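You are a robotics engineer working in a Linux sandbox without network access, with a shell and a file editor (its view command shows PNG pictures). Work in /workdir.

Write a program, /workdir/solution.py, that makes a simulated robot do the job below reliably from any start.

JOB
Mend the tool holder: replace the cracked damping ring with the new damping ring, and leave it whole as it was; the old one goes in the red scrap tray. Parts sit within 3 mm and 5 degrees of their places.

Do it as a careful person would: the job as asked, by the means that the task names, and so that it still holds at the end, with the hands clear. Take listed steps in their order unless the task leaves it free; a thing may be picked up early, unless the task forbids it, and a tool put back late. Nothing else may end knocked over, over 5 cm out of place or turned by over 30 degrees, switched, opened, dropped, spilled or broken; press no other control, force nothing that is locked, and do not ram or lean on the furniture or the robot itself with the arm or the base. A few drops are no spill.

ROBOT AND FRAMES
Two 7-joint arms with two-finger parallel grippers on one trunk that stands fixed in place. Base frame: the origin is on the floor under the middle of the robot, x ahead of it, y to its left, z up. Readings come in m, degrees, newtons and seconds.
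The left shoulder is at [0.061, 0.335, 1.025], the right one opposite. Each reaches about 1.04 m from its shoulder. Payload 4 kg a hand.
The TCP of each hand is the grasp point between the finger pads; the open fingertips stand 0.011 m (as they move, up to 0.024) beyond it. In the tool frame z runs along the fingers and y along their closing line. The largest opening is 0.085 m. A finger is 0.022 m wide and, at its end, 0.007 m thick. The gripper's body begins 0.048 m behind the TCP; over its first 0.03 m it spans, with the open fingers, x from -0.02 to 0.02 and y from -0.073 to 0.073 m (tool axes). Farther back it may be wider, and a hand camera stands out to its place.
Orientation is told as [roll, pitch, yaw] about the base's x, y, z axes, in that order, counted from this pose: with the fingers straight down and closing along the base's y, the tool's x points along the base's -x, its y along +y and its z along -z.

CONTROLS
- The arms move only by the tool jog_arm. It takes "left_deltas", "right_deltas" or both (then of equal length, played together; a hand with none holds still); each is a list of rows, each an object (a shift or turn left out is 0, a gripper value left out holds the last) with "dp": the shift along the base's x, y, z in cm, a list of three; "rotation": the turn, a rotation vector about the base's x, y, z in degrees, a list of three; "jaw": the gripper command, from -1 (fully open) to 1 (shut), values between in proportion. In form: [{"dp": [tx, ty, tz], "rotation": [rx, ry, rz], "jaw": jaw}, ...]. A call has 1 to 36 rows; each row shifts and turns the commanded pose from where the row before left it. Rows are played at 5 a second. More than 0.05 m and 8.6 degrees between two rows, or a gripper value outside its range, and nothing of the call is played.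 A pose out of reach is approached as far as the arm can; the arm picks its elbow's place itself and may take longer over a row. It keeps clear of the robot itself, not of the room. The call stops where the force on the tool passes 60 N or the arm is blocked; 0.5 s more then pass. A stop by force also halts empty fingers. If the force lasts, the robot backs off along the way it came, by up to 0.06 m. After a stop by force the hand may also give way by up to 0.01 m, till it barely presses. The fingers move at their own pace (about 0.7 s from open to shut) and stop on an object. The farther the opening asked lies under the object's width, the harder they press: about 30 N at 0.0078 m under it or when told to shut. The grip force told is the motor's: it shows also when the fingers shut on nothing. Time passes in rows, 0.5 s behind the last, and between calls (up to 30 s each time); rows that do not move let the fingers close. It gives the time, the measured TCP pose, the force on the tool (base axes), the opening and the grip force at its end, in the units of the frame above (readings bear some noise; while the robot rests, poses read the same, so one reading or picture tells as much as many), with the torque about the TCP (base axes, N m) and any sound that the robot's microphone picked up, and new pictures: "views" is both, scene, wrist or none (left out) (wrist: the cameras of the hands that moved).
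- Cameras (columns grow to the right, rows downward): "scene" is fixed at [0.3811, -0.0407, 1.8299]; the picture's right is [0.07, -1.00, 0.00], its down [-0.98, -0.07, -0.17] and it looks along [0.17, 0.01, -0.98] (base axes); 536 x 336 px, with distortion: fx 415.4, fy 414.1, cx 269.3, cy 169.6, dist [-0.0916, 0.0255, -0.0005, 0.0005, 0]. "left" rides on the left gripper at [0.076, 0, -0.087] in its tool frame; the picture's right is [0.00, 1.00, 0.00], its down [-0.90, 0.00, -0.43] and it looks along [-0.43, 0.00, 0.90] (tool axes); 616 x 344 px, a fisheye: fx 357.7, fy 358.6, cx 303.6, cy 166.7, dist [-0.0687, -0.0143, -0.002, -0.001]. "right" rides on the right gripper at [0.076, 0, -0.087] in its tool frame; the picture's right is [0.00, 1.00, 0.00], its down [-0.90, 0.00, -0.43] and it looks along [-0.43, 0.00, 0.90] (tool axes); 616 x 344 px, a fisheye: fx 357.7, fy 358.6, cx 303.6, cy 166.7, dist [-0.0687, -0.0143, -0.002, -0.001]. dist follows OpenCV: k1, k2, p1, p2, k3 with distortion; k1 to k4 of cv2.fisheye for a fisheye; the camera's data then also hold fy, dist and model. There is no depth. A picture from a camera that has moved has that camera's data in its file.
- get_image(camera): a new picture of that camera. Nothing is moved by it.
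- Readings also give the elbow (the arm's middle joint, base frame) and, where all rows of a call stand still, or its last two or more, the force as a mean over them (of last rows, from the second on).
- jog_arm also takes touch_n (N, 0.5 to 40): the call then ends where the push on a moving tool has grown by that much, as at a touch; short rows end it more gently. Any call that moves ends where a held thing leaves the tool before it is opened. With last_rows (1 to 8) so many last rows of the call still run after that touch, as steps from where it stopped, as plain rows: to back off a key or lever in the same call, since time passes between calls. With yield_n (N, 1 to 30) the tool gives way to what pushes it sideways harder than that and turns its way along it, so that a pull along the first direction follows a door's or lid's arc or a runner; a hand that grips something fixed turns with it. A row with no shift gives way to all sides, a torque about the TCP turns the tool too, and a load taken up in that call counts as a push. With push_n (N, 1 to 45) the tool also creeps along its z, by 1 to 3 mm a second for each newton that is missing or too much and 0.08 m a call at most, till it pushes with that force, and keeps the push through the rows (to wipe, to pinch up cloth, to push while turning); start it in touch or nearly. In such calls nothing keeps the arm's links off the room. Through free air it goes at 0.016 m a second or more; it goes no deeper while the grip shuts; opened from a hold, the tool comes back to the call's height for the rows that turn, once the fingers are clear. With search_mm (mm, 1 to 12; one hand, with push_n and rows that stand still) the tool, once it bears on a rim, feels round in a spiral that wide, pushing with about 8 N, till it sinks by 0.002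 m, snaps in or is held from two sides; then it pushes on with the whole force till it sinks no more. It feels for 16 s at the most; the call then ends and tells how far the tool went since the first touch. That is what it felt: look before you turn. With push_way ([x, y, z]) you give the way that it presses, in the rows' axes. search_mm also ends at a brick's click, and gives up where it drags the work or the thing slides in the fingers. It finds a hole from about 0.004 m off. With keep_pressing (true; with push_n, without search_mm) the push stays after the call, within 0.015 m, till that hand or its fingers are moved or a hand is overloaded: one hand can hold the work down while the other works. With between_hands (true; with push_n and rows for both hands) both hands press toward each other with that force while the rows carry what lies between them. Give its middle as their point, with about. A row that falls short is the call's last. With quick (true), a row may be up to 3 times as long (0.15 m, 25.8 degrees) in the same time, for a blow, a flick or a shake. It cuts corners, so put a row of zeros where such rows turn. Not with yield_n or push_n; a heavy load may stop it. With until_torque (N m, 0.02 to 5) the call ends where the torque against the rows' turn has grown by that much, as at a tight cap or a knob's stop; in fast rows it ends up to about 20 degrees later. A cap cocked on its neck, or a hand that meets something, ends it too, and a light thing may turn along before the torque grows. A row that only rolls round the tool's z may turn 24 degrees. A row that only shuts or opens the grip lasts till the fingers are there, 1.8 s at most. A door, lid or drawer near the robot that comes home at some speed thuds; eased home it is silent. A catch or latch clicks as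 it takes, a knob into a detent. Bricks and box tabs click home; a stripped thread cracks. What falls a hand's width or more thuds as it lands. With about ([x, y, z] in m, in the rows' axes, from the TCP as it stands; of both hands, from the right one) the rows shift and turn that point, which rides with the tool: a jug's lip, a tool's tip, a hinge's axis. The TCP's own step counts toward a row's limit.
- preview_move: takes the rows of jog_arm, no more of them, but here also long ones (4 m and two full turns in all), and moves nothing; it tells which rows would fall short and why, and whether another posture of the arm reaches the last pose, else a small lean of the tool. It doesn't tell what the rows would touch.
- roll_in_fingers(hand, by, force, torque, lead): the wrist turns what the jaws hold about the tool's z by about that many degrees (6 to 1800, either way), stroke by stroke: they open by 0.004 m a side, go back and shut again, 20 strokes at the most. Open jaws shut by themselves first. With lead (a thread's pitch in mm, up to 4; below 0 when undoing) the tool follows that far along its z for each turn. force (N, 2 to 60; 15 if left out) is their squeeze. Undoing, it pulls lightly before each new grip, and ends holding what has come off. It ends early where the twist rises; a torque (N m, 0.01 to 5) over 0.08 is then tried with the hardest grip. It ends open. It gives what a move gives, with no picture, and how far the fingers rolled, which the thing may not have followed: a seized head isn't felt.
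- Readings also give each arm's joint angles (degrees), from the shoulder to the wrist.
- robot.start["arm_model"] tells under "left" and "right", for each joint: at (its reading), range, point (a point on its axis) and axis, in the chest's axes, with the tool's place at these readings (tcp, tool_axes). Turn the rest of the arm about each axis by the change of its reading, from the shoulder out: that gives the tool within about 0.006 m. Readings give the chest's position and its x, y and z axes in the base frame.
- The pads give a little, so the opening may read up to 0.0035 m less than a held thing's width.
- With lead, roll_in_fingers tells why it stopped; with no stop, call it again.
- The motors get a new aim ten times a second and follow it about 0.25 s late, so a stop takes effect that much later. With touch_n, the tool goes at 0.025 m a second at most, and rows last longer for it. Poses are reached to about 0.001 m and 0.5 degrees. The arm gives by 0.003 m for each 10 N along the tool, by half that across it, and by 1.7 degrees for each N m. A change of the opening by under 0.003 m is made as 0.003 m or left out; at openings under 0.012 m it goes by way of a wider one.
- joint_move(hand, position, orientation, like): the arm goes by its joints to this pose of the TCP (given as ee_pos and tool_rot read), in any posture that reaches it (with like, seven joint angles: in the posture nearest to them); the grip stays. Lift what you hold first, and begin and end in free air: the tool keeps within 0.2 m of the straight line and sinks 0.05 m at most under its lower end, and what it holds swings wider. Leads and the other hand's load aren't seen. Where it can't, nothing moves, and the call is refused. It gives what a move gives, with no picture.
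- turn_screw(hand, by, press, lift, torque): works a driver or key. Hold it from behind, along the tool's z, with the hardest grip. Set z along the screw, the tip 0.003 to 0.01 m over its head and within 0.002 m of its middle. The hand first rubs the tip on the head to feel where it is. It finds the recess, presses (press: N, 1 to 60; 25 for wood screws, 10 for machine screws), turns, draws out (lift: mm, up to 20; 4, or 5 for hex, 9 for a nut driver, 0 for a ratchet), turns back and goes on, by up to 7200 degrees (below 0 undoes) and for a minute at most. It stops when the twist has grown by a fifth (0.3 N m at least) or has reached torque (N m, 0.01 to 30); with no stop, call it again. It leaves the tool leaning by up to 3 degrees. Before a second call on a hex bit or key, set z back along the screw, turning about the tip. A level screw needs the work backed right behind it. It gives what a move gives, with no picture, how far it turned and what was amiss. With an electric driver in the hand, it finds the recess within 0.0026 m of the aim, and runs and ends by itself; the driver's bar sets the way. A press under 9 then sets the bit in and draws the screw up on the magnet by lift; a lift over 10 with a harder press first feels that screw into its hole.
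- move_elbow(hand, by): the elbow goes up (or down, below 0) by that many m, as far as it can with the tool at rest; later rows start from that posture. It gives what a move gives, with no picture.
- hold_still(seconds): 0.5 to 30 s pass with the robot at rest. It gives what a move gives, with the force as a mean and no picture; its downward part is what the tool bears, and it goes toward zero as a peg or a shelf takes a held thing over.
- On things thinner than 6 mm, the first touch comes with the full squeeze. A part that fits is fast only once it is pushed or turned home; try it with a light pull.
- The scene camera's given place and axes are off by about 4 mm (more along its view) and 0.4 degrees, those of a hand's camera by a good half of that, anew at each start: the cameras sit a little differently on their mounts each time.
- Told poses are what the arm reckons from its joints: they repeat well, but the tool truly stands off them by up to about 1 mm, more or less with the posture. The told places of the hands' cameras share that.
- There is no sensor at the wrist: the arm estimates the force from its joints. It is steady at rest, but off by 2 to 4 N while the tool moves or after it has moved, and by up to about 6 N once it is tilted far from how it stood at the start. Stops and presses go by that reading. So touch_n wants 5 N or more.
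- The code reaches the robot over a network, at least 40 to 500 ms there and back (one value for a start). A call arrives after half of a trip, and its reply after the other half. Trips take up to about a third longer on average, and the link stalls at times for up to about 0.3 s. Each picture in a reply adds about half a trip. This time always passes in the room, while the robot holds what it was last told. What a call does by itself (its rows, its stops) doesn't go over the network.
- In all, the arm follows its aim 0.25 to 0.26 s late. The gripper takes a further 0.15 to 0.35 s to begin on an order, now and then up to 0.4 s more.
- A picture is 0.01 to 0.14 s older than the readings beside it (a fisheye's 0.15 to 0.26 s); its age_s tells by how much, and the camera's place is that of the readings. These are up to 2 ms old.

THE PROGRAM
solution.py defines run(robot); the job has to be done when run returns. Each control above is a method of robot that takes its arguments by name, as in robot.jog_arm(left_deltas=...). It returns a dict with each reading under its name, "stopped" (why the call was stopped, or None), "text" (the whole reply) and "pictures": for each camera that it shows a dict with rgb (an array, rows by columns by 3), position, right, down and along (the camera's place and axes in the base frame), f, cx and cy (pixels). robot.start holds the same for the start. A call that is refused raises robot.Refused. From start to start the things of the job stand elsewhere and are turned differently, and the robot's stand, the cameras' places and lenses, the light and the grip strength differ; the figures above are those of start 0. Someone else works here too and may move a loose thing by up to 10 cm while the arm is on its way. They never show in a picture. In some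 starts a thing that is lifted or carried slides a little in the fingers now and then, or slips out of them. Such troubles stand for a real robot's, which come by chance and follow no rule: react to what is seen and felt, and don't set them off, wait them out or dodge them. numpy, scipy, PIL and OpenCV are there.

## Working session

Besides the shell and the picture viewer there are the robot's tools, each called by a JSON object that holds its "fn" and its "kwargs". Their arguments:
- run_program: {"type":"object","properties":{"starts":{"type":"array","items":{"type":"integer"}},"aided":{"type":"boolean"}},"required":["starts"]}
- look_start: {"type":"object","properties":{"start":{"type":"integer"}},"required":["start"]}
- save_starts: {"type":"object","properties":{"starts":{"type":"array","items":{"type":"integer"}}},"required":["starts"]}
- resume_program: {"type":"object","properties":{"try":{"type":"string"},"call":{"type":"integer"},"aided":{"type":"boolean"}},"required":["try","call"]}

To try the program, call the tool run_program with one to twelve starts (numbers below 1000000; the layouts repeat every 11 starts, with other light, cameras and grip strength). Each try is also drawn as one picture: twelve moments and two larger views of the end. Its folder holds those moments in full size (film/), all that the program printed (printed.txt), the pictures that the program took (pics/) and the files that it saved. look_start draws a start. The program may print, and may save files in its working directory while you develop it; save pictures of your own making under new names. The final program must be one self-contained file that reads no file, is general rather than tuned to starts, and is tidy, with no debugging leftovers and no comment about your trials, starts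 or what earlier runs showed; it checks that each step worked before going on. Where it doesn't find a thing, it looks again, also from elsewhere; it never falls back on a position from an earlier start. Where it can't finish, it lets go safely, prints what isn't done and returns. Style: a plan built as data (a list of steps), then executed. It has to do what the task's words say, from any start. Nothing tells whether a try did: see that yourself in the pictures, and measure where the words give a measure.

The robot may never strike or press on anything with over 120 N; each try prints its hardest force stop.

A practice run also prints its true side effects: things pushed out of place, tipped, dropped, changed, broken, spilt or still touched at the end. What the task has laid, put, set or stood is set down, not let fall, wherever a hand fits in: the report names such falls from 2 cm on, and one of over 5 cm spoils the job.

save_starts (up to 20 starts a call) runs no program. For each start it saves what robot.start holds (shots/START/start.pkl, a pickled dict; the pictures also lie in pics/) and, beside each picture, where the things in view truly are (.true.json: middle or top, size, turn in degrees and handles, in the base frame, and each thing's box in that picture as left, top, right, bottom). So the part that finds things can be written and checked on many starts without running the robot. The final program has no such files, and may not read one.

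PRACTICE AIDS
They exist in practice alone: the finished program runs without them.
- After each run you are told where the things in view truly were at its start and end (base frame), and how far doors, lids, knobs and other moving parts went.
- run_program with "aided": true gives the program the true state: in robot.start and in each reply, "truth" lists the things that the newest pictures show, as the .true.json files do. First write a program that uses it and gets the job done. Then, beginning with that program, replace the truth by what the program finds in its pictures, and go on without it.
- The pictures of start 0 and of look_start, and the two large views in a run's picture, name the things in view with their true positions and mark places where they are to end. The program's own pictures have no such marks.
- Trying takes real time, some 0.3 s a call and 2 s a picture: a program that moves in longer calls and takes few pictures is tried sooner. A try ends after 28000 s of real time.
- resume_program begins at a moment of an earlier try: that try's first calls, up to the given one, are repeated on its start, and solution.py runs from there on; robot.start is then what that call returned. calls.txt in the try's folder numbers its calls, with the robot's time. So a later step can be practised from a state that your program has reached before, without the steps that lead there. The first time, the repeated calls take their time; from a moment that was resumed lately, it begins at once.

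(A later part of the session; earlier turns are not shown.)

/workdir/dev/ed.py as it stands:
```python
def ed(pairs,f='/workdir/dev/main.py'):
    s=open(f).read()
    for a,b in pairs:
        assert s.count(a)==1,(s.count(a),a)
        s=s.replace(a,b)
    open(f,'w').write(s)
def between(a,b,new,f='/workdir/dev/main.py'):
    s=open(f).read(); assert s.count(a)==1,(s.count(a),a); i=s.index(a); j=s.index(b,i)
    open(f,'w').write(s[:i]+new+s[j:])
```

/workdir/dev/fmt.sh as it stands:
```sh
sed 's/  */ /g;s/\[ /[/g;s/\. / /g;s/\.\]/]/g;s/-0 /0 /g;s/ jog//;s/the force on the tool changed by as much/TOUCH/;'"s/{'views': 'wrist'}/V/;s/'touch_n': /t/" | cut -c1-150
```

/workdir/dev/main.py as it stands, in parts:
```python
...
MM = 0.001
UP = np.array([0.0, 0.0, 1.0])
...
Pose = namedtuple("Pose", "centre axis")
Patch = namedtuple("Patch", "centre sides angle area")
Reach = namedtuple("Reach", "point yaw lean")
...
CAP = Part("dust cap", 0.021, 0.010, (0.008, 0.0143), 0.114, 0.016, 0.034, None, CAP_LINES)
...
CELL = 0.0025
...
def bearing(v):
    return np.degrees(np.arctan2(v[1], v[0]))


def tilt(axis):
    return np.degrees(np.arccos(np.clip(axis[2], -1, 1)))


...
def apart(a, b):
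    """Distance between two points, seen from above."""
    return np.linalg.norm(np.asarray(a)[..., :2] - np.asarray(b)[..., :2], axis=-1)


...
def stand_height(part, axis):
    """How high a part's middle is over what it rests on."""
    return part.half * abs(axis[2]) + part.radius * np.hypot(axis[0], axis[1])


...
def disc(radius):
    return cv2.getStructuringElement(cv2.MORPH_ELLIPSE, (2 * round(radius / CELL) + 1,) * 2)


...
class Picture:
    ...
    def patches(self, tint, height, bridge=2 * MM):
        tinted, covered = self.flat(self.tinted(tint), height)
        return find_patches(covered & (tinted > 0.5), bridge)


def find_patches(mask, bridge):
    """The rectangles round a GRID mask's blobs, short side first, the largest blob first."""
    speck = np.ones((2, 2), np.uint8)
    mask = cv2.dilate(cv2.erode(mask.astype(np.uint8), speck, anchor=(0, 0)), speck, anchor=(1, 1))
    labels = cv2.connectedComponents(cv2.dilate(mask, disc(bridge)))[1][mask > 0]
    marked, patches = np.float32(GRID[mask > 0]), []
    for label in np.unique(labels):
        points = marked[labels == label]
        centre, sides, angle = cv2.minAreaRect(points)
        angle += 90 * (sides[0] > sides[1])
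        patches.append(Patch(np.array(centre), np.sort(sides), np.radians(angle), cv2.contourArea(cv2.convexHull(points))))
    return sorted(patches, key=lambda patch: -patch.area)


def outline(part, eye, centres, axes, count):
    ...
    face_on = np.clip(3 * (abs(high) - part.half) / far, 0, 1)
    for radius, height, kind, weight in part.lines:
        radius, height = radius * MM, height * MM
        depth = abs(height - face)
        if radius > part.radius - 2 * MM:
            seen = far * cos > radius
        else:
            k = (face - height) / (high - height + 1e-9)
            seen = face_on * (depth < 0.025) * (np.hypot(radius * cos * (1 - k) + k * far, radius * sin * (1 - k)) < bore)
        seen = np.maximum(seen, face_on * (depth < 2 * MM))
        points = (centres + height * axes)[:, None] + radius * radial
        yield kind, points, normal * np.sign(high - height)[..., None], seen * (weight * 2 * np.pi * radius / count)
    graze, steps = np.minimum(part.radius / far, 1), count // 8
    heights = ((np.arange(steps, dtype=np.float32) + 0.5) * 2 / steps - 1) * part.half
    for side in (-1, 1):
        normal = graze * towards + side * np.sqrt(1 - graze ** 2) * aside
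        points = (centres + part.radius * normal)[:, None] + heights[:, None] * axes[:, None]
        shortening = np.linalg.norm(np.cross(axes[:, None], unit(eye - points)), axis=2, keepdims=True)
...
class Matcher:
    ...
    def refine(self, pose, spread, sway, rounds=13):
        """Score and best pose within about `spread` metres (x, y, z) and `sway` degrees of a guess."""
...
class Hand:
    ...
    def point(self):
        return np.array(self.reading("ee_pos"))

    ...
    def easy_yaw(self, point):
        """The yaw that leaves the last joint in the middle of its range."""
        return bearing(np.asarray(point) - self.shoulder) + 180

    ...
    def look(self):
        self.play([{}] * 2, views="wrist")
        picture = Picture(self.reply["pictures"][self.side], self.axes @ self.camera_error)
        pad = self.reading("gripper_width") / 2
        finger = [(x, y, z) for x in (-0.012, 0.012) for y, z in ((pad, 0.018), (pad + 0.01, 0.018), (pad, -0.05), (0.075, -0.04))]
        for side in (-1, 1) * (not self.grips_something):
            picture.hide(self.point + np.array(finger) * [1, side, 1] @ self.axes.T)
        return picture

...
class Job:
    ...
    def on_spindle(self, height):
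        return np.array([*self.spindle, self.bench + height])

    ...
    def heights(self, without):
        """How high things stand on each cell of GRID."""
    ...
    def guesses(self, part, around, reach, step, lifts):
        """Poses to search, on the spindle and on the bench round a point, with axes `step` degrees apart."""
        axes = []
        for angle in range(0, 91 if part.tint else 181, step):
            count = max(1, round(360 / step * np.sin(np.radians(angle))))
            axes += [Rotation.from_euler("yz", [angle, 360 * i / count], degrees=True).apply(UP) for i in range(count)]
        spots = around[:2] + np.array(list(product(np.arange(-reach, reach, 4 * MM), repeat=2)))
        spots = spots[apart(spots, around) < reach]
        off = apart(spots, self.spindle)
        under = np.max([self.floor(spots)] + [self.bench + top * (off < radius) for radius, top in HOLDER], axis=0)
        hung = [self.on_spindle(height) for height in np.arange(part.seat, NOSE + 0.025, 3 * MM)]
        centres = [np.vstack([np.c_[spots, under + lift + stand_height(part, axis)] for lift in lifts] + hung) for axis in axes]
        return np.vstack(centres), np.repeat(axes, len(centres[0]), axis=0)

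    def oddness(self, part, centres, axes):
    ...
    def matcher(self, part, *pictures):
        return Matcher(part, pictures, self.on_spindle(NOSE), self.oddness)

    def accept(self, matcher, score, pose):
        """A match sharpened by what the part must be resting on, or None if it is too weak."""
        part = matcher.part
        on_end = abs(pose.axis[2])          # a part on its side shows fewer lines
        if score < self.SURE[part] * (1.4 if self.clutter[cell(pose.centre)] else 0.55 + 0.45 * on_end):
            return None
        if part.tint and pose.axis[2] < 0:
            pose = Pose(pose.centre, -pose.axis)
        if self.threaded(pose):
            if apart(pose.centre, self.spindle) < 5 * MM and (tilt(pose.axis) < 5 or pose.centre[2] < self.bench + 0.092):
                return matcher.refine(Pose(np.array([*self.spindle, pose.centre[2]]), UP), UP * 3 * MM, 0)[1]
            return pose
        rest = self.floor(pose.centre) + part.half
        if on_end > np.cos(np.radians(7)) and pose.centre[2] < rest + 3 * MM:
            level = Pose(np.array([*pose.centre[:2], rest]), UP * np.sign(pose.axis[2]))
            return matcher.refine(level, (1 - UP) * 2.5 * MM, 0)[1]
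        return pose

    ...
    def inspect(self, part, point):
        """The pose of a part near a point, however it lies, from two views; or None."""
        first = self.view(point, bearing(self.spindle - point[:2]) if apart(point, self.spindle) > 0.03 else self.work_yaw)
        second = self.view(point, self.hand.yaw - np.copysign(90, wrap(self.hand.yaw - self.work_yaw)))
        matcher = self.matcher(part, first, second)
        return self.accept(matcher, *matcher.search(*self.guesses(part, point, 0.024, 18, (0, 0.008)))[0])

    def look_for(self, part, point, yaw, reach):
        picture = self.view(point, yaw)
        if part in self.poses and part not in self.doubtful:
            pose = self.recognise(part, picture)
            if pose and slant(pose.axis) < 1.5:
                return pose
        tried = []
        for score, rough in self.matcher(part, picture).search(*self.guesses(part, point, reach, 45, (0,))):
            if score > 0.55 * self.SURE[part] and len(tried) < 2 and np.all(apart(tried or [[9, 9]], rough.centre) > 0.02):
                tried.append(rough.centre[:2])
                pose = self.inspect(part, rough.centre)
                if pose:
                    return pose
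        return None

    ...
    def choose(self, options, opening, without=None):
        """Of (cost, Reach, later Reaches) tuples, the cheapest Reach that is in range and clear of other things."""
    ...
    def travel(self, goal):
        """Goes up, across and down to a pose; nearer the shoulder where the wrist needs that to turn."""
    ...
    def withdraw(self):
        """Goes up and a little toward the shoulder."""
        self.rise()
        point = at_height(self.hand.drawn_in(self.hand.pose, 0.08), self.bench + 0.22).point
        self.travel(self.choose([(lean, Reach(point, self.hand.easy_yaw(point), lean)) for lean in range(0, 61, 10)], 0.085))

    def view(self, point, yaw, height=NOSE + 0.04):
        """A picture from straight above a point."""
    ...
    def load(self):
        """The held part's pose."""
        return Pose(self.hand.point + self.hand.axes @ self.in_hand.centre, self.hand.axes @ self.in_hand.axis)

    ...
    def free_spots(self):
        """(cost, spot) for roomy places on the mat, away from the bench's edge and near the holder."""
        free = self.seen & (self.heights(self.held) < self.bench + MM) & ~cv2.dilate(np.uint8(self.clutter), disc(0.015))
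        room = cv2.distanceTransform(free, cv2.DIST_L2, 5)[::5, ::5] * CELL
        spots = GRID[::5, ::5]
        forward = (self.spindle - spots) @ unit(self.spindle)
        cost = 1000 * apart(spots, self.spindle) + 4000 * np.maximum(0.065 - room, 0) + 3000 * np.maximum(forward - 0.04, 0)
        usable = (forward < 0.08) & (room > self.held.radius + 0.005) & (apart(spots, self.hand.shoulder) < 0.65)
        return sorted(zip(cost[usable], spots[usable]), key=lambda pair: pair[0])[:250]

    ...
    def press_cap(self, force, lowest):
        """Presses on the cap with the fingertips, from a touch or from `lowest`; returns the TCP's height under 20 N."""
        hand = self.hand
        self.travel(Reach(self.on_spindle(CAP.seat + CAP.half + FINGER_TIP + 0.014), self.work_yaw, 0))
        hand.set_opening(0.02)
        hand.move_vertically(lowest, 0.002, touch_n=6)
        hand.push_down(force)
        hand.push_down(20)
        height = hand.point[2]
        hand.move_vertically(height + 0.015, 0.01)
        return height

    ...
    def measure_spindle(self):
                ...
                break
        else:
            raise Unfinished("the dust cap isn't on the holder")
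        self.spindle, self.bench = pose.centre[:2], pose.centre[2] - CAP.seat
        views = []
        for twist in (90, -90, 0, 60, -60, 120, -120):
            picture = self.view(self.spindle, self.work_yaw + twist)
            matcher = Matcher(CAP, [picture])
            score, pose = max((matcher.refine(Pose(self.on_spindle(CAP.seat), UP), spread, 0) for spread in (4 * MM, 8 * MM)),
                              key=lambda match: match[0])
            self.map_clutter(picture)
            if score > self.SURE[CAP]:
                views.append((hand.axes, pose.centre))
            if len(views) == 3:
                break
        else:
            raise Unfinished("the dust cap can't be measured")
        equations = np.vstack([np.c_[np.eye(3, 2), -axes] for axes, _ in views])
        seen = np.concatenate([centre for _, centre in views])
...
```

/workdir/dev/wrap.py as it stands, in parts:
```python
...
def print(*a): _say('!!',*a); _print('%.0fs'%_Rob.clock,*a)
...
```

```bash
cd /workdir && for r in runs/040_start* runs/03[6-9]_start*; do [ -f $r/log.txt ] || continue; echo -n "$r F$(grep -c FAULT $r/log.txt) M$(grep -c '!!  ' $r/log.txt) "; python3 - "$r" <<'E'
import sys,pickle
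L=pickle.load(open(sys.argv[1]+'/log2.pkl','rb'))
T0={};T1={}
for e in L:
    for k,v in e['T'].items():
        T0.setdefault(k,v); T1[k]=v
print(' '.join('%s %+.0f/t%s'%(k[:6],(T1[k]['yaw']-T0[k]['yaw']+180)%360-180,T1[k]['tilt']) for k in ('dust cap','locking sleeve') if k in T1))
E
done
```

```text
runs/040_start2000 F0 M0 dust c +48/t0 lockin +0/t0
runs/040_start2008 F0 M0 dust c -2/t0 lockin +0/t0
runs/040_start2014 F0 M3 dust c -2/t0 lockin +126/t0
runs/040_start2017 F0 M0 dust c +0/t0 lockin -2/t0
runs/040_start2022 F0 M2 dust c +17/t0 lockin +5/t0
runs/040_start2031 F0 M1 dust c -20/t0 lockin +15/t0
runs/040_start2040 F0 M0 dust c -1/t0 lockin +0/t0
runs/040_start2048 F0 M1 dust c +1/t0 lockin +14/t0
runs/040_start2050 F0 M0 dust c +0/t0 lockin -1/t0
runs/040_start2058 F0 M0 dust c +1/t0 lockin +1/t0
```

```bash
cd /workdir && awk '/== take dust/{f=1} /== park lock/{f=0} /== press/{f=0} f' runs/040_start2000/log.txt | sh dev/fmt.sh | cut -c1-110
```

```text
== take dust cap
 23 65.8 [620 90.6 1007.8] [0 0 156] F [0 0 1] w 59.6 gf 0.2 
 24 66.9 [619 90.6 1008.1] [0 0 156] F [1 0 0] w 60.0 gf 0.1 
 25 68.8 [619.1 91 980.7] [0 0 156] F [1 0 2] w 59.6 gf 0.1 {t9} 
 26 70.8 [619.1 91 980.7] [0 0 156] F [1 0 1] w 41.6 gf 24.2 
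 27 72.2 [619.1 91.1 980.7] [0 0 156] F [0 0 1] w 41.6 gf 24.2 
 28 73.7 [619.4 90.9 992.4] [0 0 156] F [0 0 -2] w 41.6 gf 24.3 pop 
 T dust cap [0.62, 0.09, 0.976] yaw -90.0 tilt 0
 29 75.4 [618.6 90.6 1014.8] [0 0 156] F [1 0 -1] w 41.6 gf 24.5 
 T dust cap [0.619, 0.089, 0.998] yaw -90.0 tilt 0
 30 76.4 [618.8 91.1 1014.4] [0 0 156] F [1 0 -1] w 41.6 gf 24.1 V 
 HELD dust cap [2.29, 2.27] [0.8 0 15.3] lean 0 [619.6 90.7 999.1] tilt 1 dir 154 ERR [-0.4 0.7 1.1] ttilt 0
 31 80.1 [686.6 188.4 1014 ] [0 0 155] F [0 0 1] w 41.6 gf 24.4 
 T dust cap [0.688, 0.187, 0.997] yaw -90.0 tilt 0
 32 81.1 [686.5 188.1 1014.2] [0 0 155] F [0 0 1] w 41.6 gf 24.6 V 
 HELD dust cap [2.63, 2.61] [0.2 0 16.2] lean 0 [686.8 188.1 998 ] tilt 1 dir 151 ERR [-0.2 1.1 1 ] ttilt 0
 33 83.6 [686.7 187.8 1014.7] [0 0 156] F [1 -1 -1] w 41.6 gf 25.1 
 34 85.7 [687.1 188 894.5] [0 0 155] F [0 1 2] w 41.6 gf 24.7 
 T dust cap [0.688, 0.187, 0.878] yaw -90.0 tilt 0
 35 87.3 [687.1 186.7 876.7] [0 0 155] F [0 0 4] w 41.6 gf 24.2 {t6} 
 T dust cap [0.688, 0.186, 0.86] yaw -90.0 tilt 0
 36 88.6 [687.3 188 875.6] [0 0 155] F [2 0 1] w 58.0 gf 0.0 
 37 91.0 [687.1 187.4 1001 ] [0 0 155] F [1 0 0] w 57.6 gf 0.0 
 38 92.3 [687.2 187.5 1001.1] [0 0 155] F [1 0 1] w 74.8 gf 0.0 
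 39 93.7 [687.3 186.5 1008.3] [0 0 156] F [2 1 0] w 74.8 gf 0.1 
 40 94.7 [687.2 186.5 1008.3] [0 0 156] F [2 1 0] w 74.8 gf 0.1 V 
 REC dust cap [2.45, 2.44] [687.7 187.1 860.4] tilt 0 dir 0 ERR [-0.3 1.1 0.4] ttilt 0
== take dust cap
131 270.5 [688.1 186.3 1008.2] [0 0 156] F [0 0 0] w 60.0 gf 0.0 
132 272.7 [687.4 187.8 1002.1] [0 0 111] F [1 -1 1] w 60.0 gf 0.1 
133 274.3 [687.7 187.4 926.6] [0 0 111] F [1 0 1] w 60.0 gf 0.0 
134 275.4 [687.7 187.1 926.9] [0 0 111] F [1 0 1] w 60.0 gf 0.1 V 
 REC dust cap [2.16, 2.11] [687 186.7 860.4] tilt 0 dir 0 ERR [-1 0.7 0.4] ttilt 0
135 277.8 [687.6 187.1 926.8] [0 0 111] F [1 0 1] w 60.0 gf 0.1 
136 280.6 [686.7 187.4 875.7] [0 0 110] F [1 0 2] w 60.0 gf 0.0 {t9} 
137 282.1 [687 187.4 876.4] [0 0 110] F [1 0 1] w 37.6 gf 13.1 
138 283.5 [687 187.4 876.4] [0 0 110] F [1 0 2] w 37.6 gf 12.8 
139 285.0 [687.1 186.5 888.5] [0 0 110] F [2 1 -2] w 37.6 gf 12.8 
 T dust cap [0.687, 0.184, 0.872] yaw -90.0 tilt 0
140 287.4 [687.1 186.8 1014.4] [0 0 110] F [1 0 0] w 37.6 gf 12.6 
 T dust cap [0.687, 0.185, 0.998] yaw -90.0 tilt 0
141 288.5 [687.1 186.9 1014 ] [0 0 110] F [2 0 0] w 37.6 gf 13.4 V 
 HELD dust cap [2.08, 2.07] [0.6 0 15.3] lean 0 [687.3 186.4 998.7] tilt 2 dir 124 ERR [0.3 1.4 0.7] ttilt 0
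142 291.7 [618.9 90.7 1016.5] [0 0 156] F [2 0 0] w 37.6 gf 13.1 
 T dust cap [0.62, 0.09, 1.0] yaw -45.0 tilt 1
143 292.8 [619.1 91 1015.2] [0 0 156] F [1 0 0] w 37.6 gf 12.8 V 
 HELD dust cap [2.2, 2.19] [1.1 0 14.6] lean 0 [620.1 90.6 1000.6] tilt 2 dir -167 ERR [0.1 0.6 1.6] ttilt 1
144 295.4 [618.2 91.6 1002.1] [0 0 156] F [1 0 -1] w 40.8 gf 20.1 
 T dust cap [0.619, 0.09, 0.986] yaw -44.0 tilt 0
145 296.4 [618.2 91.3 1000.7] [0 0 156] F [1 0 1] w 41.2 gf 22.4 
146 297.5 [618.1 91.3 1000.7] [0 0 156] F [1 0 1] w 41.2 gf 21.6 V 
 HELD dust cap [2.26, 2.26] [1.3 0 13.6] lean 0 [619.3 90.8 987.1] tilt 1 dir 177 ERR [0.3 0.8 2.1] ttilt 1
147 299.4 [617.8 90.7 995.2] [0 0 156] F [2 0 1] w 41.2 gf 21.6 
 T dust cap [0.619, 0.09, 0.979] yaw -44.0 tilt 0
148 300.4 [618.3 92.3 994.9] [0 0 156] F [1 -2 1] w 41.2 gf 22.7 
149 301.5 [618.2 91.3 995.1] [0 0 155] F [1 1 1] w 41.2 gf 21.4 
150 303.1 [618.8 91.2 982.2] [0 0 155] F [4 -1 4] w 41.2 gf 21.2 {t7} 
 T dust cap [0.62, 0.09, 0.967] yaw -43.0 tilt 5
151 304.0 [618.8 91.2 982 ] [0 0 155] F [4 -1 6] w 41.2 gf 22.1 {t12} 
152 305.7 [618.8 91.2 981.9] [0 0 155] F [2 -1 2] w 58.4 gf 0.1 
 T dust cap [0.62, 0.09, 0.965] yaw -42.0 tilt 0
153 306.9 [617.9 90.8 1009.1] [0 0 155] F [1 1 0] w 58.4 gf 0.1 
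154 307.8 [618.1 90.6 1012.7] [0 0 155] F [2 1 -2] w 58.4 gf 0.1 
155 309.1 [618.1 90.7 1012.7] [0 0 155] F [2 1 -2] w 75.2 gf 0.1 
156 310.5 [620 90.9 1012.2] [0 0 156] F [1 0 -1] w 75.2 gf 0.1 
157 311.5 [619.9 90.9 1008.2] [0 0 155] F [1 0 1] w 75.2 gf 0.0 
158 312.6 [620 90.9 1008.3] [0 0 155] F [1 0 1] w 75.2 gf 0.1 V 
 REC dust cap [2.06, 1.89] [619.3 90.9 966 ] tilt 0 dir 0 ERR [-0.7 0.9 1 ] ttilt 0
```

```bash
cd /workdir && python3 - <<'E'
import ast,re,collections
s=open('dev/main.py').read(); t=ast.parse(s)
for i,l in enumerate(s.split('\n'),1):
    if len(l)>120: print(i,len(l),l.strip()[:90])
words=collections.Counter(re.findall(r'[A-Za-z_]\w*',s))
for n in ast.walk(t):
    if isinstance(n,(ast.FunctionDef,ast.ClassDef)) and words[n.name]<2: print('unused def',n.name)
    if isinstance(n,ast.Name) and isinstance(n.ctx,ast.Store) and words[n.id]<2: print('unused name',n.id)
    if isinstance(n,ast.Attribute) and isinstance(n.ctx,ast.Store) and words[n.attr]<2: print('unused attr',n.attr)
for f in ast.walk(t):
    if isinstance(f,ast.FunctionDef):
        st={n.id for n in ast.walk(f) if isinstance(n,ast.Name) and isinstance(n.ctx,ast.Store)}|{a.arg for a in f.args.args}
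        ld={n.id for n in ast.walk(f) if isinstance(n,ast.Name) and isinstance(n.ctx,ast.Load)}
        if st-ld-{'_','self'}: print(f.name,st-ld-{'_','self'})
E
```

```text
233 123 patches.append(Patch(np.array(centre), np.sort(sides), np.radians(angle), cv2.contourArea(
257 122 seen = face_on * (depth < 0.025) * (np.hypot(radius * cos * (1 - k) + k * far, radius * si
447 131 finger = [(x, y, z) for x in (-0.012, 0.012) for y, z in ((pad, 0.018), (pad + 0.01, 0.018
596 128 centres = [np.vstack([np.c_[spots, under + lift + stand_height(part, axis)] for lift in li
623 122 if apart(pose.centre, self.spindle) < 5 * MM and (tilt(pose.axis) < 5 or pose.centre[2] < 
640 123 first = self.view(point, bearing(self.spindle - point[:2]) if apart(point, self.spindle) >
653 123 if score > 0.55 * self.SURE[part] and len(tried) < 2 and np.all(apart(tried or [[9, 9]], r
802 125 self.travel(self.choose([(lean, Reach(point, self.hand.easy_yaw(point), lean)) for lean in
938 121 free = self.seen & (self.heights(self.held) < self.bench + MM) & ~cv2.dilate(np.uint8(self
942 124 cost = 1000 * apart(spots, self.spindle) + 4000 * np.maximum(0.065 - room, 0) + 3000 * np.
1012 121 """Presses on the cap with the fingertips, from a touch or from `lowest`; returns the TCP'
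1070 126 score, pose = max((matcher.refine(Pose(self.on_spindle(CAP.seat), UP), spread, 0) for spre
unused def run
```

```bash
cd /workdir && cat > tmp/e.py <<'E'
import sys; sys.path.insert(0,'/workdir/dev')
from ed import *
ed([
("""        patches.append(Patch(np.array(centre), np.sort(sides), np.radians(angle), cv2.contourArea(cv2.convexHull(points))))
""","""        area = cv2.contourArea(cv2.convexHull(points))
        patches.append(Patch(np.array(centre), np.sort(sides), np.radians(angle), area))
"""),
("""            seen = face_on * (depth < 0.025) * (np.hypot(radius * cos * (1 - k) + k * far, radius * sin * (1 - k)) < bore)
""","""            in_mouth = np.hypot(radius * cos * (1 - k) + k * far, radius * sin * (1 - k)) < bore
            seen = face_on * (depth < 0.025) * in_mouth
"""),
("""        finger = [(x, y, z) for x in (-0.012, 0.012) for y, z in ((pad, 0.018), (pad + 0.01, 0.018), (pad, -0.05), (0.075, -0.04))]
""","""        profile = (pad, 0.018), (pad + 0.01, 0.018), (pad, -0.05), (0.075, -0.04)
        finger = [(x, y, z) for x in (-0.012, 0.012) for y, z in profile]
"""),
("""        centres = [np.vstack([np.c_[spots, under + lift + stand_height(part, axis)] for lift in lifts] + hung) for axis in axes]
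""","""        centres = [np.vstack([np.c_[spots, under + lift + stand_height(part, axis)] for lift in lifts] + hung)
                   for axis in axes]
"""),
("""            if apart(pose.centre, self.spindle) < 5 * MM and (tilt(pose.axis) < 5 or pose.centre[2] < self.bench + 0.092):
""","""            straight = tilt(pose.axis) < 5 or pose.centre[2] < self.bench + 0.092
            if straight and apart(pose.centre, self.spindle) < 5 * MM:
"""),
("""        first = self.view(point, bearing(self.spindle - point[:2]) if apart(point, self.spindle) > 0.03 else self.work_yaw)
""","""        yaw = bearing(self.spindle - point[:2]) if apart(point, self.spindle) > 0.03 else self.work_yaw
        first = self.view(point, yaw)
"""),
("""            if score > 0.55 * self.SURE[part] and len(tried) < 2 and np.all(apart(tried or [[9, 9]], rough.centre) > 0.02):
                tried.append(rough.centre[:2])
""","""            fresh = all(apart(other, rough.centre) > 0.02 for other in tried)
            if fresh and len(tried) < 2 and score > 0.55 * self.SURE[part]:
                tried.append(rough.centre)
"""),
("""        self.travel(self.choose([(lean, Reach(point, self.hand.easy_yaw(point), lean)) for lean in range(0, 61, 10)], 0.085))
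""","""        options = [(lean, Reach(point, self.hand.easy_yaw(point), lean)) for lean in range(0, 61, 10)]
        self.travel(self.choose(options, 0.085))
"""),
("""        free = self.seen & (self.heights(self.held) < self.bench + MM) & ~cv2.dilate(np.uint8(self.clutter), disc(0.015))
        room = cv2.distanceTransform(free, cv2.DIST_L2, 5)[::5, ::5] * CELL
""","""        free = self.seen & (self.heights(self.held) < self.bench + MM)
        free &= cv2.dilate(np.uint8(self.clutter), disc(0.015)) == 0
        room = cv2.distanceTransform(np.uint8(free), cv2.DIST_L2, 5)[::5, ::5] * CELL
"""),
("""        cost = 1000 * apart(spots, self.spindle) + 4000 * np.maximum(0.065 - room, 0) + 3000 * np.maximum(forward - 0.04, 0)
""","""        cost = 1000 * apart(spots, self.spindle) + 4000 * np.maximum(0.065 - room, 0)
        cost += 3000 * np.maximum(forward - 0.04, 0)
"""),
('''"""Presses on the cap with the fingertips, from a touch or from `lowest`; returns the TCP's height under 20 N."""''',
 '''"""Presses the cap with the fingertips, from a touch or from `lowest`; returns the TCP's height under 20 N."""'''),
("""            score, pose = max((matcher.refine(Pose(self.on_spindle(CAP.seat), UP), spread, 0) for spread in (4 * MM, 8 * MM)),
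                              key=lambda match: match[0])
""","""            matches = [matcher.refine(Pose(self.on_spindle(CAP.seat), UP), spread, 0) for spread in (4 * MM, 8 * MM)]
            score, pose = max(matches, key=lambda match: match[0])
"""),
])
E
python3 tmp/e.py && awk 'length>120' dev/main.py; cp dev/main.py solution.py && python3 -c "import ast;ast.parse(open('solution.py').read())"; wc -l solution.py
```

```text
1145 solution.py
```

{"fn": "run_program", "kwargs": {"starts": [300,301,302,303,304,305,306,307,308,309,310]}}

```text
start 300: the program ran to its end; ended at 303 s after 204 calls; force stops 0; side effects: none; picture: runs/044_start300/film.png
truly, at the start (base frame, m): new damping ring middle [0.562, 0.015, 0.857], turned 50.0 degrees; locking sleeve middle [0.62, 0.14, 0.936], turned -90.0 degrees; dust cap middle [0.62, 0.14, 0.964], turned -90.0 degrees; cracked damping ring middle [0.62, 0.14, 0.912], turned -90.0 degrees; scrap tray top [0.56, 0.275, 0.854], turned -90.0 degrees; grease brush middle [0.495, -0.32, 0.858], turned -90.0 degrees; scorched armature middle [0.57, -0.3, 0.871], turned -90.0 degrees; face gear middle [0.655, -0.11, 0.857], turned -90.0 degrees
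truly, at the end (base frame, m): new damping ring middle [0.62, 0.14, 0.912], turned 37.0 degrees; locking sleeve middle [0.62, 0.14, 0.936], turned -93.0 degrees; dust cap middle [0.62, 0.14, 0.964], turned -113.0 degrees; cracked damping ring middle [0.561, 0.274, 0.861], turned -93.0 degrees; scrap tray top [0.56, 0.275, 0.854], turned -90.0 degrees; red scrap tray middle [0.56, 0.275, 0.861], turned -90.0 degrees
truly, parts that move: ball bearing started in its seat slides from 0 (shut) to 6 (open) mm: 0 at the start, 0 to 0 on the way, 0 at the end; press ram slides from 0 (shut) to 32 (open) mm: 0 at the start, 0 to 0 on the way, 0 at the end; crank gear in the case turns from 0 (shut) to 360 (open) degrees: -0 at the start, -0 to -0 on the way, -0 at the end; hammer armature turns from 0 (shut) to 360 (open) degrees: -0 at the start, -0 to -0 on the way, -0 at the end
The holder is mended and the cracked ring is in the scrap tray.

start 301: the program ran to its end; ended at 331 s after 228 calls; force stops 0; side effects: none; picture: runs/044_start301/film.png
truly, at the start (base frame, m): new damping ring middle [0.492, -0.173, 0.857], turned -20.0 degrees; locking sleeve middle [0.57, -0.06, 0.936], turned -90.0 degrees; dust cap middle [0.57, -0.06, 0.964], turned -90.0 degrees; cracked damping ring middle [0.57, -0.06, 0.912], turned -90.0 degrees; scrap tray top [0.51, 0.075, 0.854], turned -90.0 degrees; red scrap tray middle [0.51, 0.075, 0.861], turned -90.0 degrees; face gear middle [0.605, -0.31, 0.857], turned -90.0 degrees
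truly, at the end (base frame, m): new damping ring middle [0.57, -0.06, 0.912], turned -6.0 degrees; locking sleeve middle [0.57, -0.06, 0.936], turned -96.0 degrees; dust cap middle [0.57, -0.06, 0.964], turned -89.0 degrees; cracked damping ring middle [0.51, 0.075, 0.861], turned -94.0 degrees; scrap tray top [0.51, 0.075, 0.854], turned -90.0 degrees; red scrap tray middle [0.51, 0.075, 0.861], turned -90.0 degrees; face gear middle [0.605, -0.31, 0.857], turned -90.0 degrees
truly, parts that move: ball bearing started in its seat slides from 0 (shut) to 6 (open) mm: 0 at the start, 0 to 0 on the way, 0 at the end; press ram slides from 0 (shut) to 32 (open) mm: 0 at the start, 0 to 0 on the way, 0 at the end; press lever turns from 0 (shut) to 140 (open) degrees: -0 at the start, -0 to -0 on the way, -0 at the end; fuse test key slides from 0 (shut) to 2 (open) mm: -0 at the start, -0 to -0 on the way, -0 at the end; armature tester switch turns from -9 (shut) to 9 (open) degrees: -9 at the start, -9 to -9 on the way, -9 at the end
  the locking sleeve slipped out; trying again
The holder is mended and the cracked ring is in the scrap tray.

start 302: the program ran to its end; ended at 423 s after 221 calls; force stops 0; side effects: none; picture: runs/044_start302/film.png
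truly, at the start (base frame, m): new damping ring middle [0.555, -0.215, 0.857], turned -128.0 degrees; locking sleeve middle [0.62, -0.06, 0.936], turned -90.0 degrees; dust cap middle [0.62, -0.06, 0.964], turned -90.0 degrees; cracked damping ring middle [0.62, -0.06, 0.912], turned -90.0 degrees; scrap tray top [0.56, 0.075, 0.854], turned -90.0 degrees; red scrap tray middle [0.56, 0.075, 0.861], turned -90.0 degrees; face gear middle [0.655, -0.31, 0.857], turned -90.0 degrees; scorched armature middle [0.57, -0.5, 0.871], turned -90.0 degrees
truly, at the end (base frame, m): new damping ring middle [0.62, -0.061, 0.912], turned -120.0 degrees; locking sleeve middle [0.619, -0.06, 0.936], turned -103.0 degrees; dust cap middle [0.62, -0.06, 0.964], turned -89.0 degrees; cracked damping ring middle [0.559, 0.074, 0.861], turned -93.0 degrees; scrap tray top [0.56, 0.075, 0.854], turned -90.0 degrees; red scrap tray middle [0.56, 0.075, 0.861], turned -90.0 degrees; face gear middle [0.655, -0.31, 0.857], turned -90.0 degrees
truly, parts that move: ball bearing started in its seat slides from 0 (shut) to 6 (open) mm: 0 at the start, 0 to 0 on the way, 0 at the end; press ram slides from 0 (shut) to 32 (open) mm: 0 at the start, 0 to 0 on the way, 0 at the end; press lever turns from 0 (shut) to 140 (open) degrees: -0 at the start, -0 to -0 on the way, -0 at the end; fuse test key slides from 0 (shut) to 2 (open) mm: -0 at the start, -0 to -0 on the way, -0 at the end; armature tester switch turns from -9 (shut) to 9 (open) degrees: -9 at the start, -9 to -9 on the way, -9 at the end
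The holder is mended and the cracked ring is in the scrap tray.

start 303: the program ran to its end; ended at 302 s after 207 calls; force stops 0; side effects: none; picture: runs/044_start303/film.png
truly, at the start (base frame, m): new damping ring middle [0.658, 0.04, 0.857], turned 140.0 degrees; locking sleeve middle [0.67, 0.14, 0.936], turned -90.0 degrees; dust cap middle [0.67, 0.14, 0.964], turned -90.0 degrees; cracked damping ring middle [0.67, 0.14, 0.912], turned -90.0 degrees; scrap tray top [0.61, 0.275, 0.854], turned -90.0 degrees; grease brush middle [0.545, -0.32, 0.858], turned -90.0 degrees; face gear middle [0.705, -0.11, 0.857], turned -90.0 degrees; scorched armature middle [0.62, -0.3, 0.871], turned -90.0 degrees
truly, at the end (base frame, m): new damping ring middle [0.67, 0.14, 0.912], turned -163.0 degrees; locking sleeve middle [0.67, 0.14, 0.936], turned -90.0 degrees; dust cap middle [0.67, 0.14, 0.964], turned -106.0 degrees; cracked damping ring middle [0.608, 0.275, 0.861], turned -91.0 degrees; scrap tray top [0.61, 0.275, 0.854], turned -90.0 degrees; red scrap tray middle [0.61, 0.275, 0.861], turned -90.0 degrees
truly, parts that move: ball bearing started in its seat slides from 0 (shut) to 6 (open) mm: 0 at the start, 0 to 0 on the way, 0 at the end; press ram slides from 0 (shut) to 32 (open) mm: 0 at the start, 0 to 0 on the way, 0 at the end; fuse test key slides from 0 (shut) to 2 (open) mm: -0 at the start, -0 to -0 on the way, -0 at the end
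The holder is mended and the cracked ring is in the scrap tray.

start 304: the program ran to its end; ended at 388 s after 228 calls; force stops 0; side effects: none; picture: runs/044_start304/film.png
truly, at the start (base frame, m): new damping ring middle [0.589, -0.018, 0.857], turned 131.0 degrees; locking sleeve middle [0.62, 0.09, 0.936], turned -90.0 degrees; dust cap middle [0.62, 0.09, 0.964], turned -90.0 degrees; cracked damping ring middle [0.62, 0.09, 0.912], turned -90.0 degrees; scrap tray top [0.56, 0.225, 0.854], turned -90.0 degrees; face gear middle [0.655, -0.16, 0.857], turned -90.0 degrees; grease brush middle [0.495, -0.37, 0.858], turned -90.0 degrees; red scrap tray middle [0.56, 0.225, 0.861], turned -90.0 degrees; scorched armature middle [0.57, -0.35, 0.871], turned -90.0 degrees
truly, at the end (base frame, m): new damping ring middle [0.62, 0.09, 0.912], turned 99.0 degrees; locking sleeve middle [0.62, 0.09, 0.936], turned -56.0 degrees; dust cap middle [0.62, 0.09, 0.964], turned -90.0 degrees; cracked damping ring middle [0.562, 0.228, 0.861], turned -88.0 degrees; scrap tray top [0.56, 0.225, 0.854], turned -90.0 degrees; red scrap tray middle [0.56, 0.225, 0.861], turned -90.0 degrees; grease brush middle [0.495, -0.37, 0.858], turned -90.0 degrees
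truly, parts that move: ball bearing started in its seat slides from 0 (shut) to 6 (open) mm: 0 at the start, 0 to 0 on the way, 0 at the end; press ram slides from 0 (shut) to 32 (open) mm: 0 at the start, 0 to 0 on the way, 0 at the end; crank gear in the case turns from 0 (shut) to 360 (open) degrees: -0 at the start, -0 to -0 on the way, -0 at the end; hammer armature turns from 0 (shut) to 360 (open) degrees: -0 at the start, -0 to -0 on the way, -0 at the end; fuse test key slides from 0 (shut) to 2 (open) mm: -0 at the start, -0 to -0 on the way, -0 at the end
  the locking sleeve slipped out; trying again
The holder is mended and the cracked ring is in the scrap tray.

start 305: the program ran to its end; ended at 324 s after 223 calls; force stops 0; side effects: none; picture: runs/044_start305/film.png
truly, at the start (base frame, m): new damping ring middle [0.434, -0.528, 0.857], turned -119.0 degrees; locking sleeve middle [0.537, -0.481, 0.936], turned -135.0 degrees; dust cap middle [0.537, -0.481, 0.964], turned -135.0 degrees; cracked damping ring middle [0.537, -0.481, 0.912], turned -135.0 degrees; scrap tray top [0.591, -0.343, 0.854], turned -135.0 degrees
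truly, at the end (base frame, m): new damping ring middle [0.537, -0.48, 0.912], turned -127.0 degrees; locking sleeve middle [0.537, -0.481, 0.936], turned -136.0 degrees; dust cap middle [0.537, -0.481, 0.964], turned -134.0 degrees; cracked damping ring middle [0.589, -0.343, 0.861], turned -139.0 degrees; scrap tray top [0.591, -0.343, 0.854], turned -135.0 degrees; red scrap tray middle [0.591, -0.343, 0.861], turned -135.0 degrees; face gear middle [0.386, -0.682, 0.857], turned -135.0 degrees
truly, parts that move: ball bearing started in its seat slides from 0 (shut) to 6 (open) mm: 0 at the start, 0 to 0 on the way, 0 at the end; press ram slides from 0 (shut) to 32 (open) mm: 0 at the start, 0 to 0 on the way, 0 at the end; fuse test key slides from 0 (shut) to 2 (open) mm: -0 at the start, -0 to -0 on the way, -0 at the end
  the new ring has moved; trying again
The holder is mended and the cracked ring is in the scrap tray.

start 306: the program ran to its end; ended at 385 s after 243 calls; force stops 0; side effects: none; picture: runs/044_start306/film.png
truly, at the start (base frame, m): new damping ring middle [0.611, -0.006, 0.857], turned -88.0 degrees; locking sleeve middle [0.62, 0.09, 0.936], turned -90.0 degrees; dust cap middle [0.62, 0.09, 0.964], turned -90.0 degrees; cracked damping ring middle [0.62, 0.09, 0.912], turned -90.0 degrees; scrap tray top [0.56, 0.225, 0.854], turned -90.0 degrees; face gear middle [0.655, -0.16, 0.857], turned -90.0 degrees; scorched armature middle [0.57, -0.35, 0.871], turned -90.0 degrees; grease brush middle [0.495, -0.37, 0.858], turned -90.0 degrees; red scrap tray middle [0.56, 0.225, 0.861], turned -90.0 degrees; new armature middle [0.645, -0.35, 0.871], turned -90.0 degrees; ball bearing started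 in its seat middle [0.775, -0.2, 0.872], slid to 0.0 (shut 0.0, open 0.006); motor end shield middle [0.775, -0.2, 0.86], turned -90.0 degrees
truly, at the end (base frame, m): new damping ring middle [0.62, 0.09, 0.912], turned -38.0 degrees; locking sleeve middle [0.62, 0.09, 0.936], turned -80.0 degrees; dust cap middle [0.62, 0.09, 0.964], turned -90.0 degrees; cracked damping ring middle [0.56, 0.226, 0.861], turned -89.0 degrees; scrap tray top [0.56, 0.225, 0.854], turned -90.0 degrees; red scrap tray middle [0.56, 0.225, 0.861], turned -90.0 degrees; grease brush middle [0.495, -0.37, 0.858], turned -90.0 degrees
truly, parts that move: ball bearing started in its seat slides from 0 (shut) to 6 (open) mm: 0 at the start, 0 to 0 on the way, 0 at the end; press ram slides from 0 (shut) to 32 (open) mm: 0 at the start, 0 to 0 on the way, 0 at the end; crank gear in the case turns from 0 (shut) to 360 (open) degrees: -0 at the start, -0 to -0 on the way, -0 at the end; hammer armature turns from 0 (shut) to 360 (open) degrees: -0 at the start, -0 to -0 on the way, -0 at the end; fuse test key slides from 0 (shut) to 2 (open) mm: -0 at the start, -0 to -0 on the way, -0 at the end
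  the fingers missed the dust cap; trying again
The holder is mended and the cracked ring is in the scrap tray.

start 307: the program ran to its end; ended at 343 s after 208 calls; force stops 0; side effects: none; picture: runs/044_start307/film.png
truly, at the start (base frame, m): new damping ring middle [0.485, -0.112, 0.857], turned -103.0 degrees; locking sleeve middle [0.62, 0.04, 0.936], turned -90.0 degrees; dust cap middle [0.62, 0.04, 0.964], turned -90.0 degrees; cracked damping ring middle [0.62, 0.04, 0.912], turned -90.0 degrees; scrap tray top [0.56, 0.175, 0.854], turned -90.0 degrees; red scrap tray middle [0.56, 0.175, 0.861], turned -90.0 degrees; face gear middle [0.655, -0.21, 0.857], turned -90.0 degrees; scorched armature middle [0.57, -0.4, 0.871], turned -90.0 degrees; grease brush middle [0.495, -0.42, 0.858], turned -90.0 degrees; new armature middle [0.645, -0.4, 0.871], turned -90.0 degrees; ball bearing started in its seat middle [0.775, -0.25, 0.872], slid to 0.0 (shut 0.0, open 0.006); motor end shield middle [0.775, -0.25, 0.86], turned -90.0 degrees
truly, at the end (base frame, m): new damping ring middle [0.62, 0.04, 0.912], turned -130.0 degrees; locking sleeve middle [0.619, 0.04, 0.936], turned -89.0 degrees; dust cap middle [0.62, 0.04, 0.964], turned -90.0 degrees; cracked damping ring middle [0.558, 0.173, 0.861], turned -85.0 degrees; scrap tray top [0.56, 0.175, 0.854], turned -90.0 degrees; red scrap tray middle [0.56, 0.175, 0.861], turned -90.0 degrees; grease brush middle [0.495, -0.42, 0.858], turned -90.0 degrees
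truly, parts that move: ball bearing started in its seat slides from 0 (shut) to 6 (open) mm: 0 at the start, 0 to 0 on the way, 0 at the end; press ram slides from 0 (shut) to 32 (open) mm: 0 at the start, 0 to 0 on the way, 0 at the end; crank gear in the case turns from 0 (shut) to 360 (open) degrees: -0 at the start, -0 to -0 on the way, -0 at the end; fuse test key slides from 0 (shut) to 2 (open) mm: -0 at the start, -0 to -0 on the way, -0 at the end
The holder is mended and the cracked ring is in the scrap tray.

start 308: the program ran to its end; ended at 317 s after 224 calls; force stops 0; side effects: none; picture: runs/044_start308/film.png
truly, at the start (base frame, m): new damping ring middle [0.699, -0.165, 0.857], turned 135.0 degrees; locking sleeve middle [0.62, -0.06, 0.936], turned -90.0 degrees; dust cap middle [0.62, -0.06, 0.964], turned -90.0 degrees; cracked damping ring middle [0.62, -0.06, 0.912], turned -90.0 degrees; scrap tray top [0.56, 0.075, 0.854], turned -90.0 degrees; red scrap tray middle [0.56, 0.075, 0.861], turned -90.0 degrees; face gear middle [0.655, -0.31, 0.857], turned -90.0 degrees; scorched armature middle [0.57, -0.5, 0.871], turned -90.0 degrees; grease brush middle [0.495, -0.52, 0.858], turned -90.0 degrees
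truly, at the end (base frame, m): new damping ring middle [0.62, -0.06, 0.912], turned 128.0 degrees; locking sleeve middle [0.619, -0.06, 0.936], turned -90.0 degrees; dust cap middle [0.62, -0.06, 0.964], turned -91.0 degrees; cracked damping ring middle [0.56, 0.077, 0.861], turned -94.0 degrees; scrap tray top [0.56, 0.075, 0.854], turned -90.0 degrees; red scrap tray middle [0.56, 0.075, 0.861], turned -90.0 degrees; face gear middle [0.655, -0.31, 0.857], turned -90.0 degrees
truly, parts that move: ball bearing started in its seat slides from 0 (shut) to 6 (open) mm: 0 at the start, 0 to 0 on the way, 0 at the end; press ram slides from 0 (shut) to 32 (open) mm: 0 at the start, 0 to 0 on the way, 0 at the end; fuse test key slides from 0 (shut) to 2 (open) mm: -0 at the start, -0 to -0 on the way, -0 at the end; armature tester switch turns from -9 (shut) to 9 (open) degrees: -9 at the start, -9 to -9 on the way, -9 at the end; press lever turns from 0 (shut) to 140 (open) degrees: -0 at the start, -0 to -0 on the way, -0 at the end
The holder is mended and the cracked ring is in the scrap tray.

start 309: the program ran to its end; ended at 333 s after 211 calls; force stops 0; side effects: none; picture: runs/044_start309/film.png
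truly, at the start (base frame, m): new damping ring middle [0.607, 0.001, 0.857], turned -71.0 degrees; locking sleeve middle [0.52, -0.01, 0.936], turned -90.0 degrees; dust cap middle [0.52, -0.01, 0.964], turned -90.0 degrees; cracked damping ring middle [0.52, -0.01, 0.912], turned -90.0 degrees; scrap tray top [0.46, 0.125, 0.854], turned -90.0 degrees; face gear middle [0.555, -0.26, 0.857], turned -90.0 degrees; red scrap tray middle [0.46, 0.125, 0.861], turned -90.0 degrees; scorched armature middle [0.47, -0.45, 0.871], turned -90.0 degrees; ball bearing started in its seat middle [0.675, -0.3, 0.872], slid to 0.0 (shut 0.0, open 0.006); new armature middle [0.545, -0.45, 0.871], turned -90.0 degrees; grease brush middle [0.395, -0.47, 0.858], turned -90.0 degrees; motor end shield middle [0.675, -0.3, 0.86], turned -90.0 degrees; press ram middle [0.84, -0.22, 1.042], slid to 0.0 (shut 0.0, open 0.032)
truly, at the end (base frame, m): new damping ring middle [0.52, -0.01, 0.912], turned -57.0 degrees; locking sleeve middle [0.52, -0.01, 0.936], turned -89.0 degrees; dust cap middle [0.52, -0.01, 0.964], turned -91.0 degrees; cracked damping ring middle [0.46, 0.125, 0.861], turned -88.0 degrees; scrap tray top [0.46, 0.125, 0.854], turned -90.0 degrees; red scrap tray middle [0.46, 0.125, 0.861], turned -90.0 degrees; face gear middle [0.555, -0.26, 0.857], turned -90.0 degrees
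truly, parts that move: ball bearing started in its seat slides from 0 (shut) to 6 (open) mm: 0 at the start, 0 to 0 on the way, 0 at the end; press ram slides from 0 (shut) to 32 (open) mm: 0 at the start, 0 to 0 on the way, 0 at the end; fuse test key slides from 0 (shut) to 2 (open) mm: -0 at the start, -0 to -0 on the way, -0 at the end; press lever turns from 0 (shut) to 140 (open) degrees: -0 at the start, -0 to -0 on the way, -0 at the end; armature tester switch turns from -9 (shut) to 9 (open) degrees: -9 at the start, -9 to -9 on the way, -9 at the end
The holder is mended and the cracked ring is in the scrap tray.

start 310: the program ran to its end; ended at 524 s after 265 calls; force stops 0; side effects: none; picture: runs/044_start310/film.png
truly, at the start (base frame, m): new damping ring middle [0.545, -0.438, 0.857], turned -149.0 degrees; locking sleeve middle [0.431, -0.445, 0.936], turned -135.0 degrees; dust cap middle [0.431, -0.445, 0.964], turned -135.0 degrees; cracked damping ring middle [0.431, -0.445, 0.912], turned -135.0 degrees; scrap tray top [0.484, -0.307, 0.854], turned -135.0 degrees; face gear middle [0.279, -0.647, 0.857], turned -135.0 degrees; press ram middle [0.509, -0.82, 1.042], slid to 0.0 (shut 0.0, open 0.032); red scrap tray middle [0.484, -0.307, 0.861], turned -135.0 degrees; ball bearing started in its seat middle [0.336, -0.76, 0.872], slid to 0.0 (shut 0.0, open 0.006); motor end shield middle [0.336, -0.76, 0.86], turned -135.0 degrees; press lever middle [0.522, -0.903, 1.176], turned to -0.0 degrees (shut 0.0, open 140.0); new armature middle [0.138, -0.774, 0.871], turned -135.0 degrees; scorched armature middle [0.085, -0.721, 0.871], turned -135.0 degrees
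truly, at the end (base frame, m): new damping ring middle [0.431, -0.445, 0.912], turned -153.0 degrees; locking sleeve middle [0.431, -0.445, 0.936], turned -140.0 degrees; dust cap middle [0.431, -0.445, 0.964], turned -101.0 degrees; cracked damping ring middle [0.485, -0.306, 0.861], turned -138.0 degrees; scrap tray top [0.484, -0.307, 0.854], turned -135.0 degrees; red scrap tray middle [0.484, -0.307, 0.861], turned -135.0 degrees; face gear middle [0.279, -0.647, 0.857], turned -135.0 degrees
truly, parts that move: press ram slides from 0 (shut) to 32 (open) mm: 0 at the start, 0 to 0 on the way, 0 at the end; ball bearing started in its seat slides from 0 (shut) to 6 (open) mm: 0 at the start, 0 to 0 on the way, 0 at the end; press lever turns from 0 (shut) to 140 (open) degrees: -0 at the start, -0 to -0 on the way, -0 at the end; fuse test key slides from 0 (shut) to 2 (open) mm: -0 at the start, -0 to -0 on the way, -0 at the end; crank gear in the case turns from 0 (shut) to 360 (open) degrees: -0 at the start, -0 to -0 on the way, -0 at the end
  the locking sleeve slipped out; trying again
  the dust cap slipped out; trying again
The holder is mended and the cracked ring is in the scrap tray.
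```

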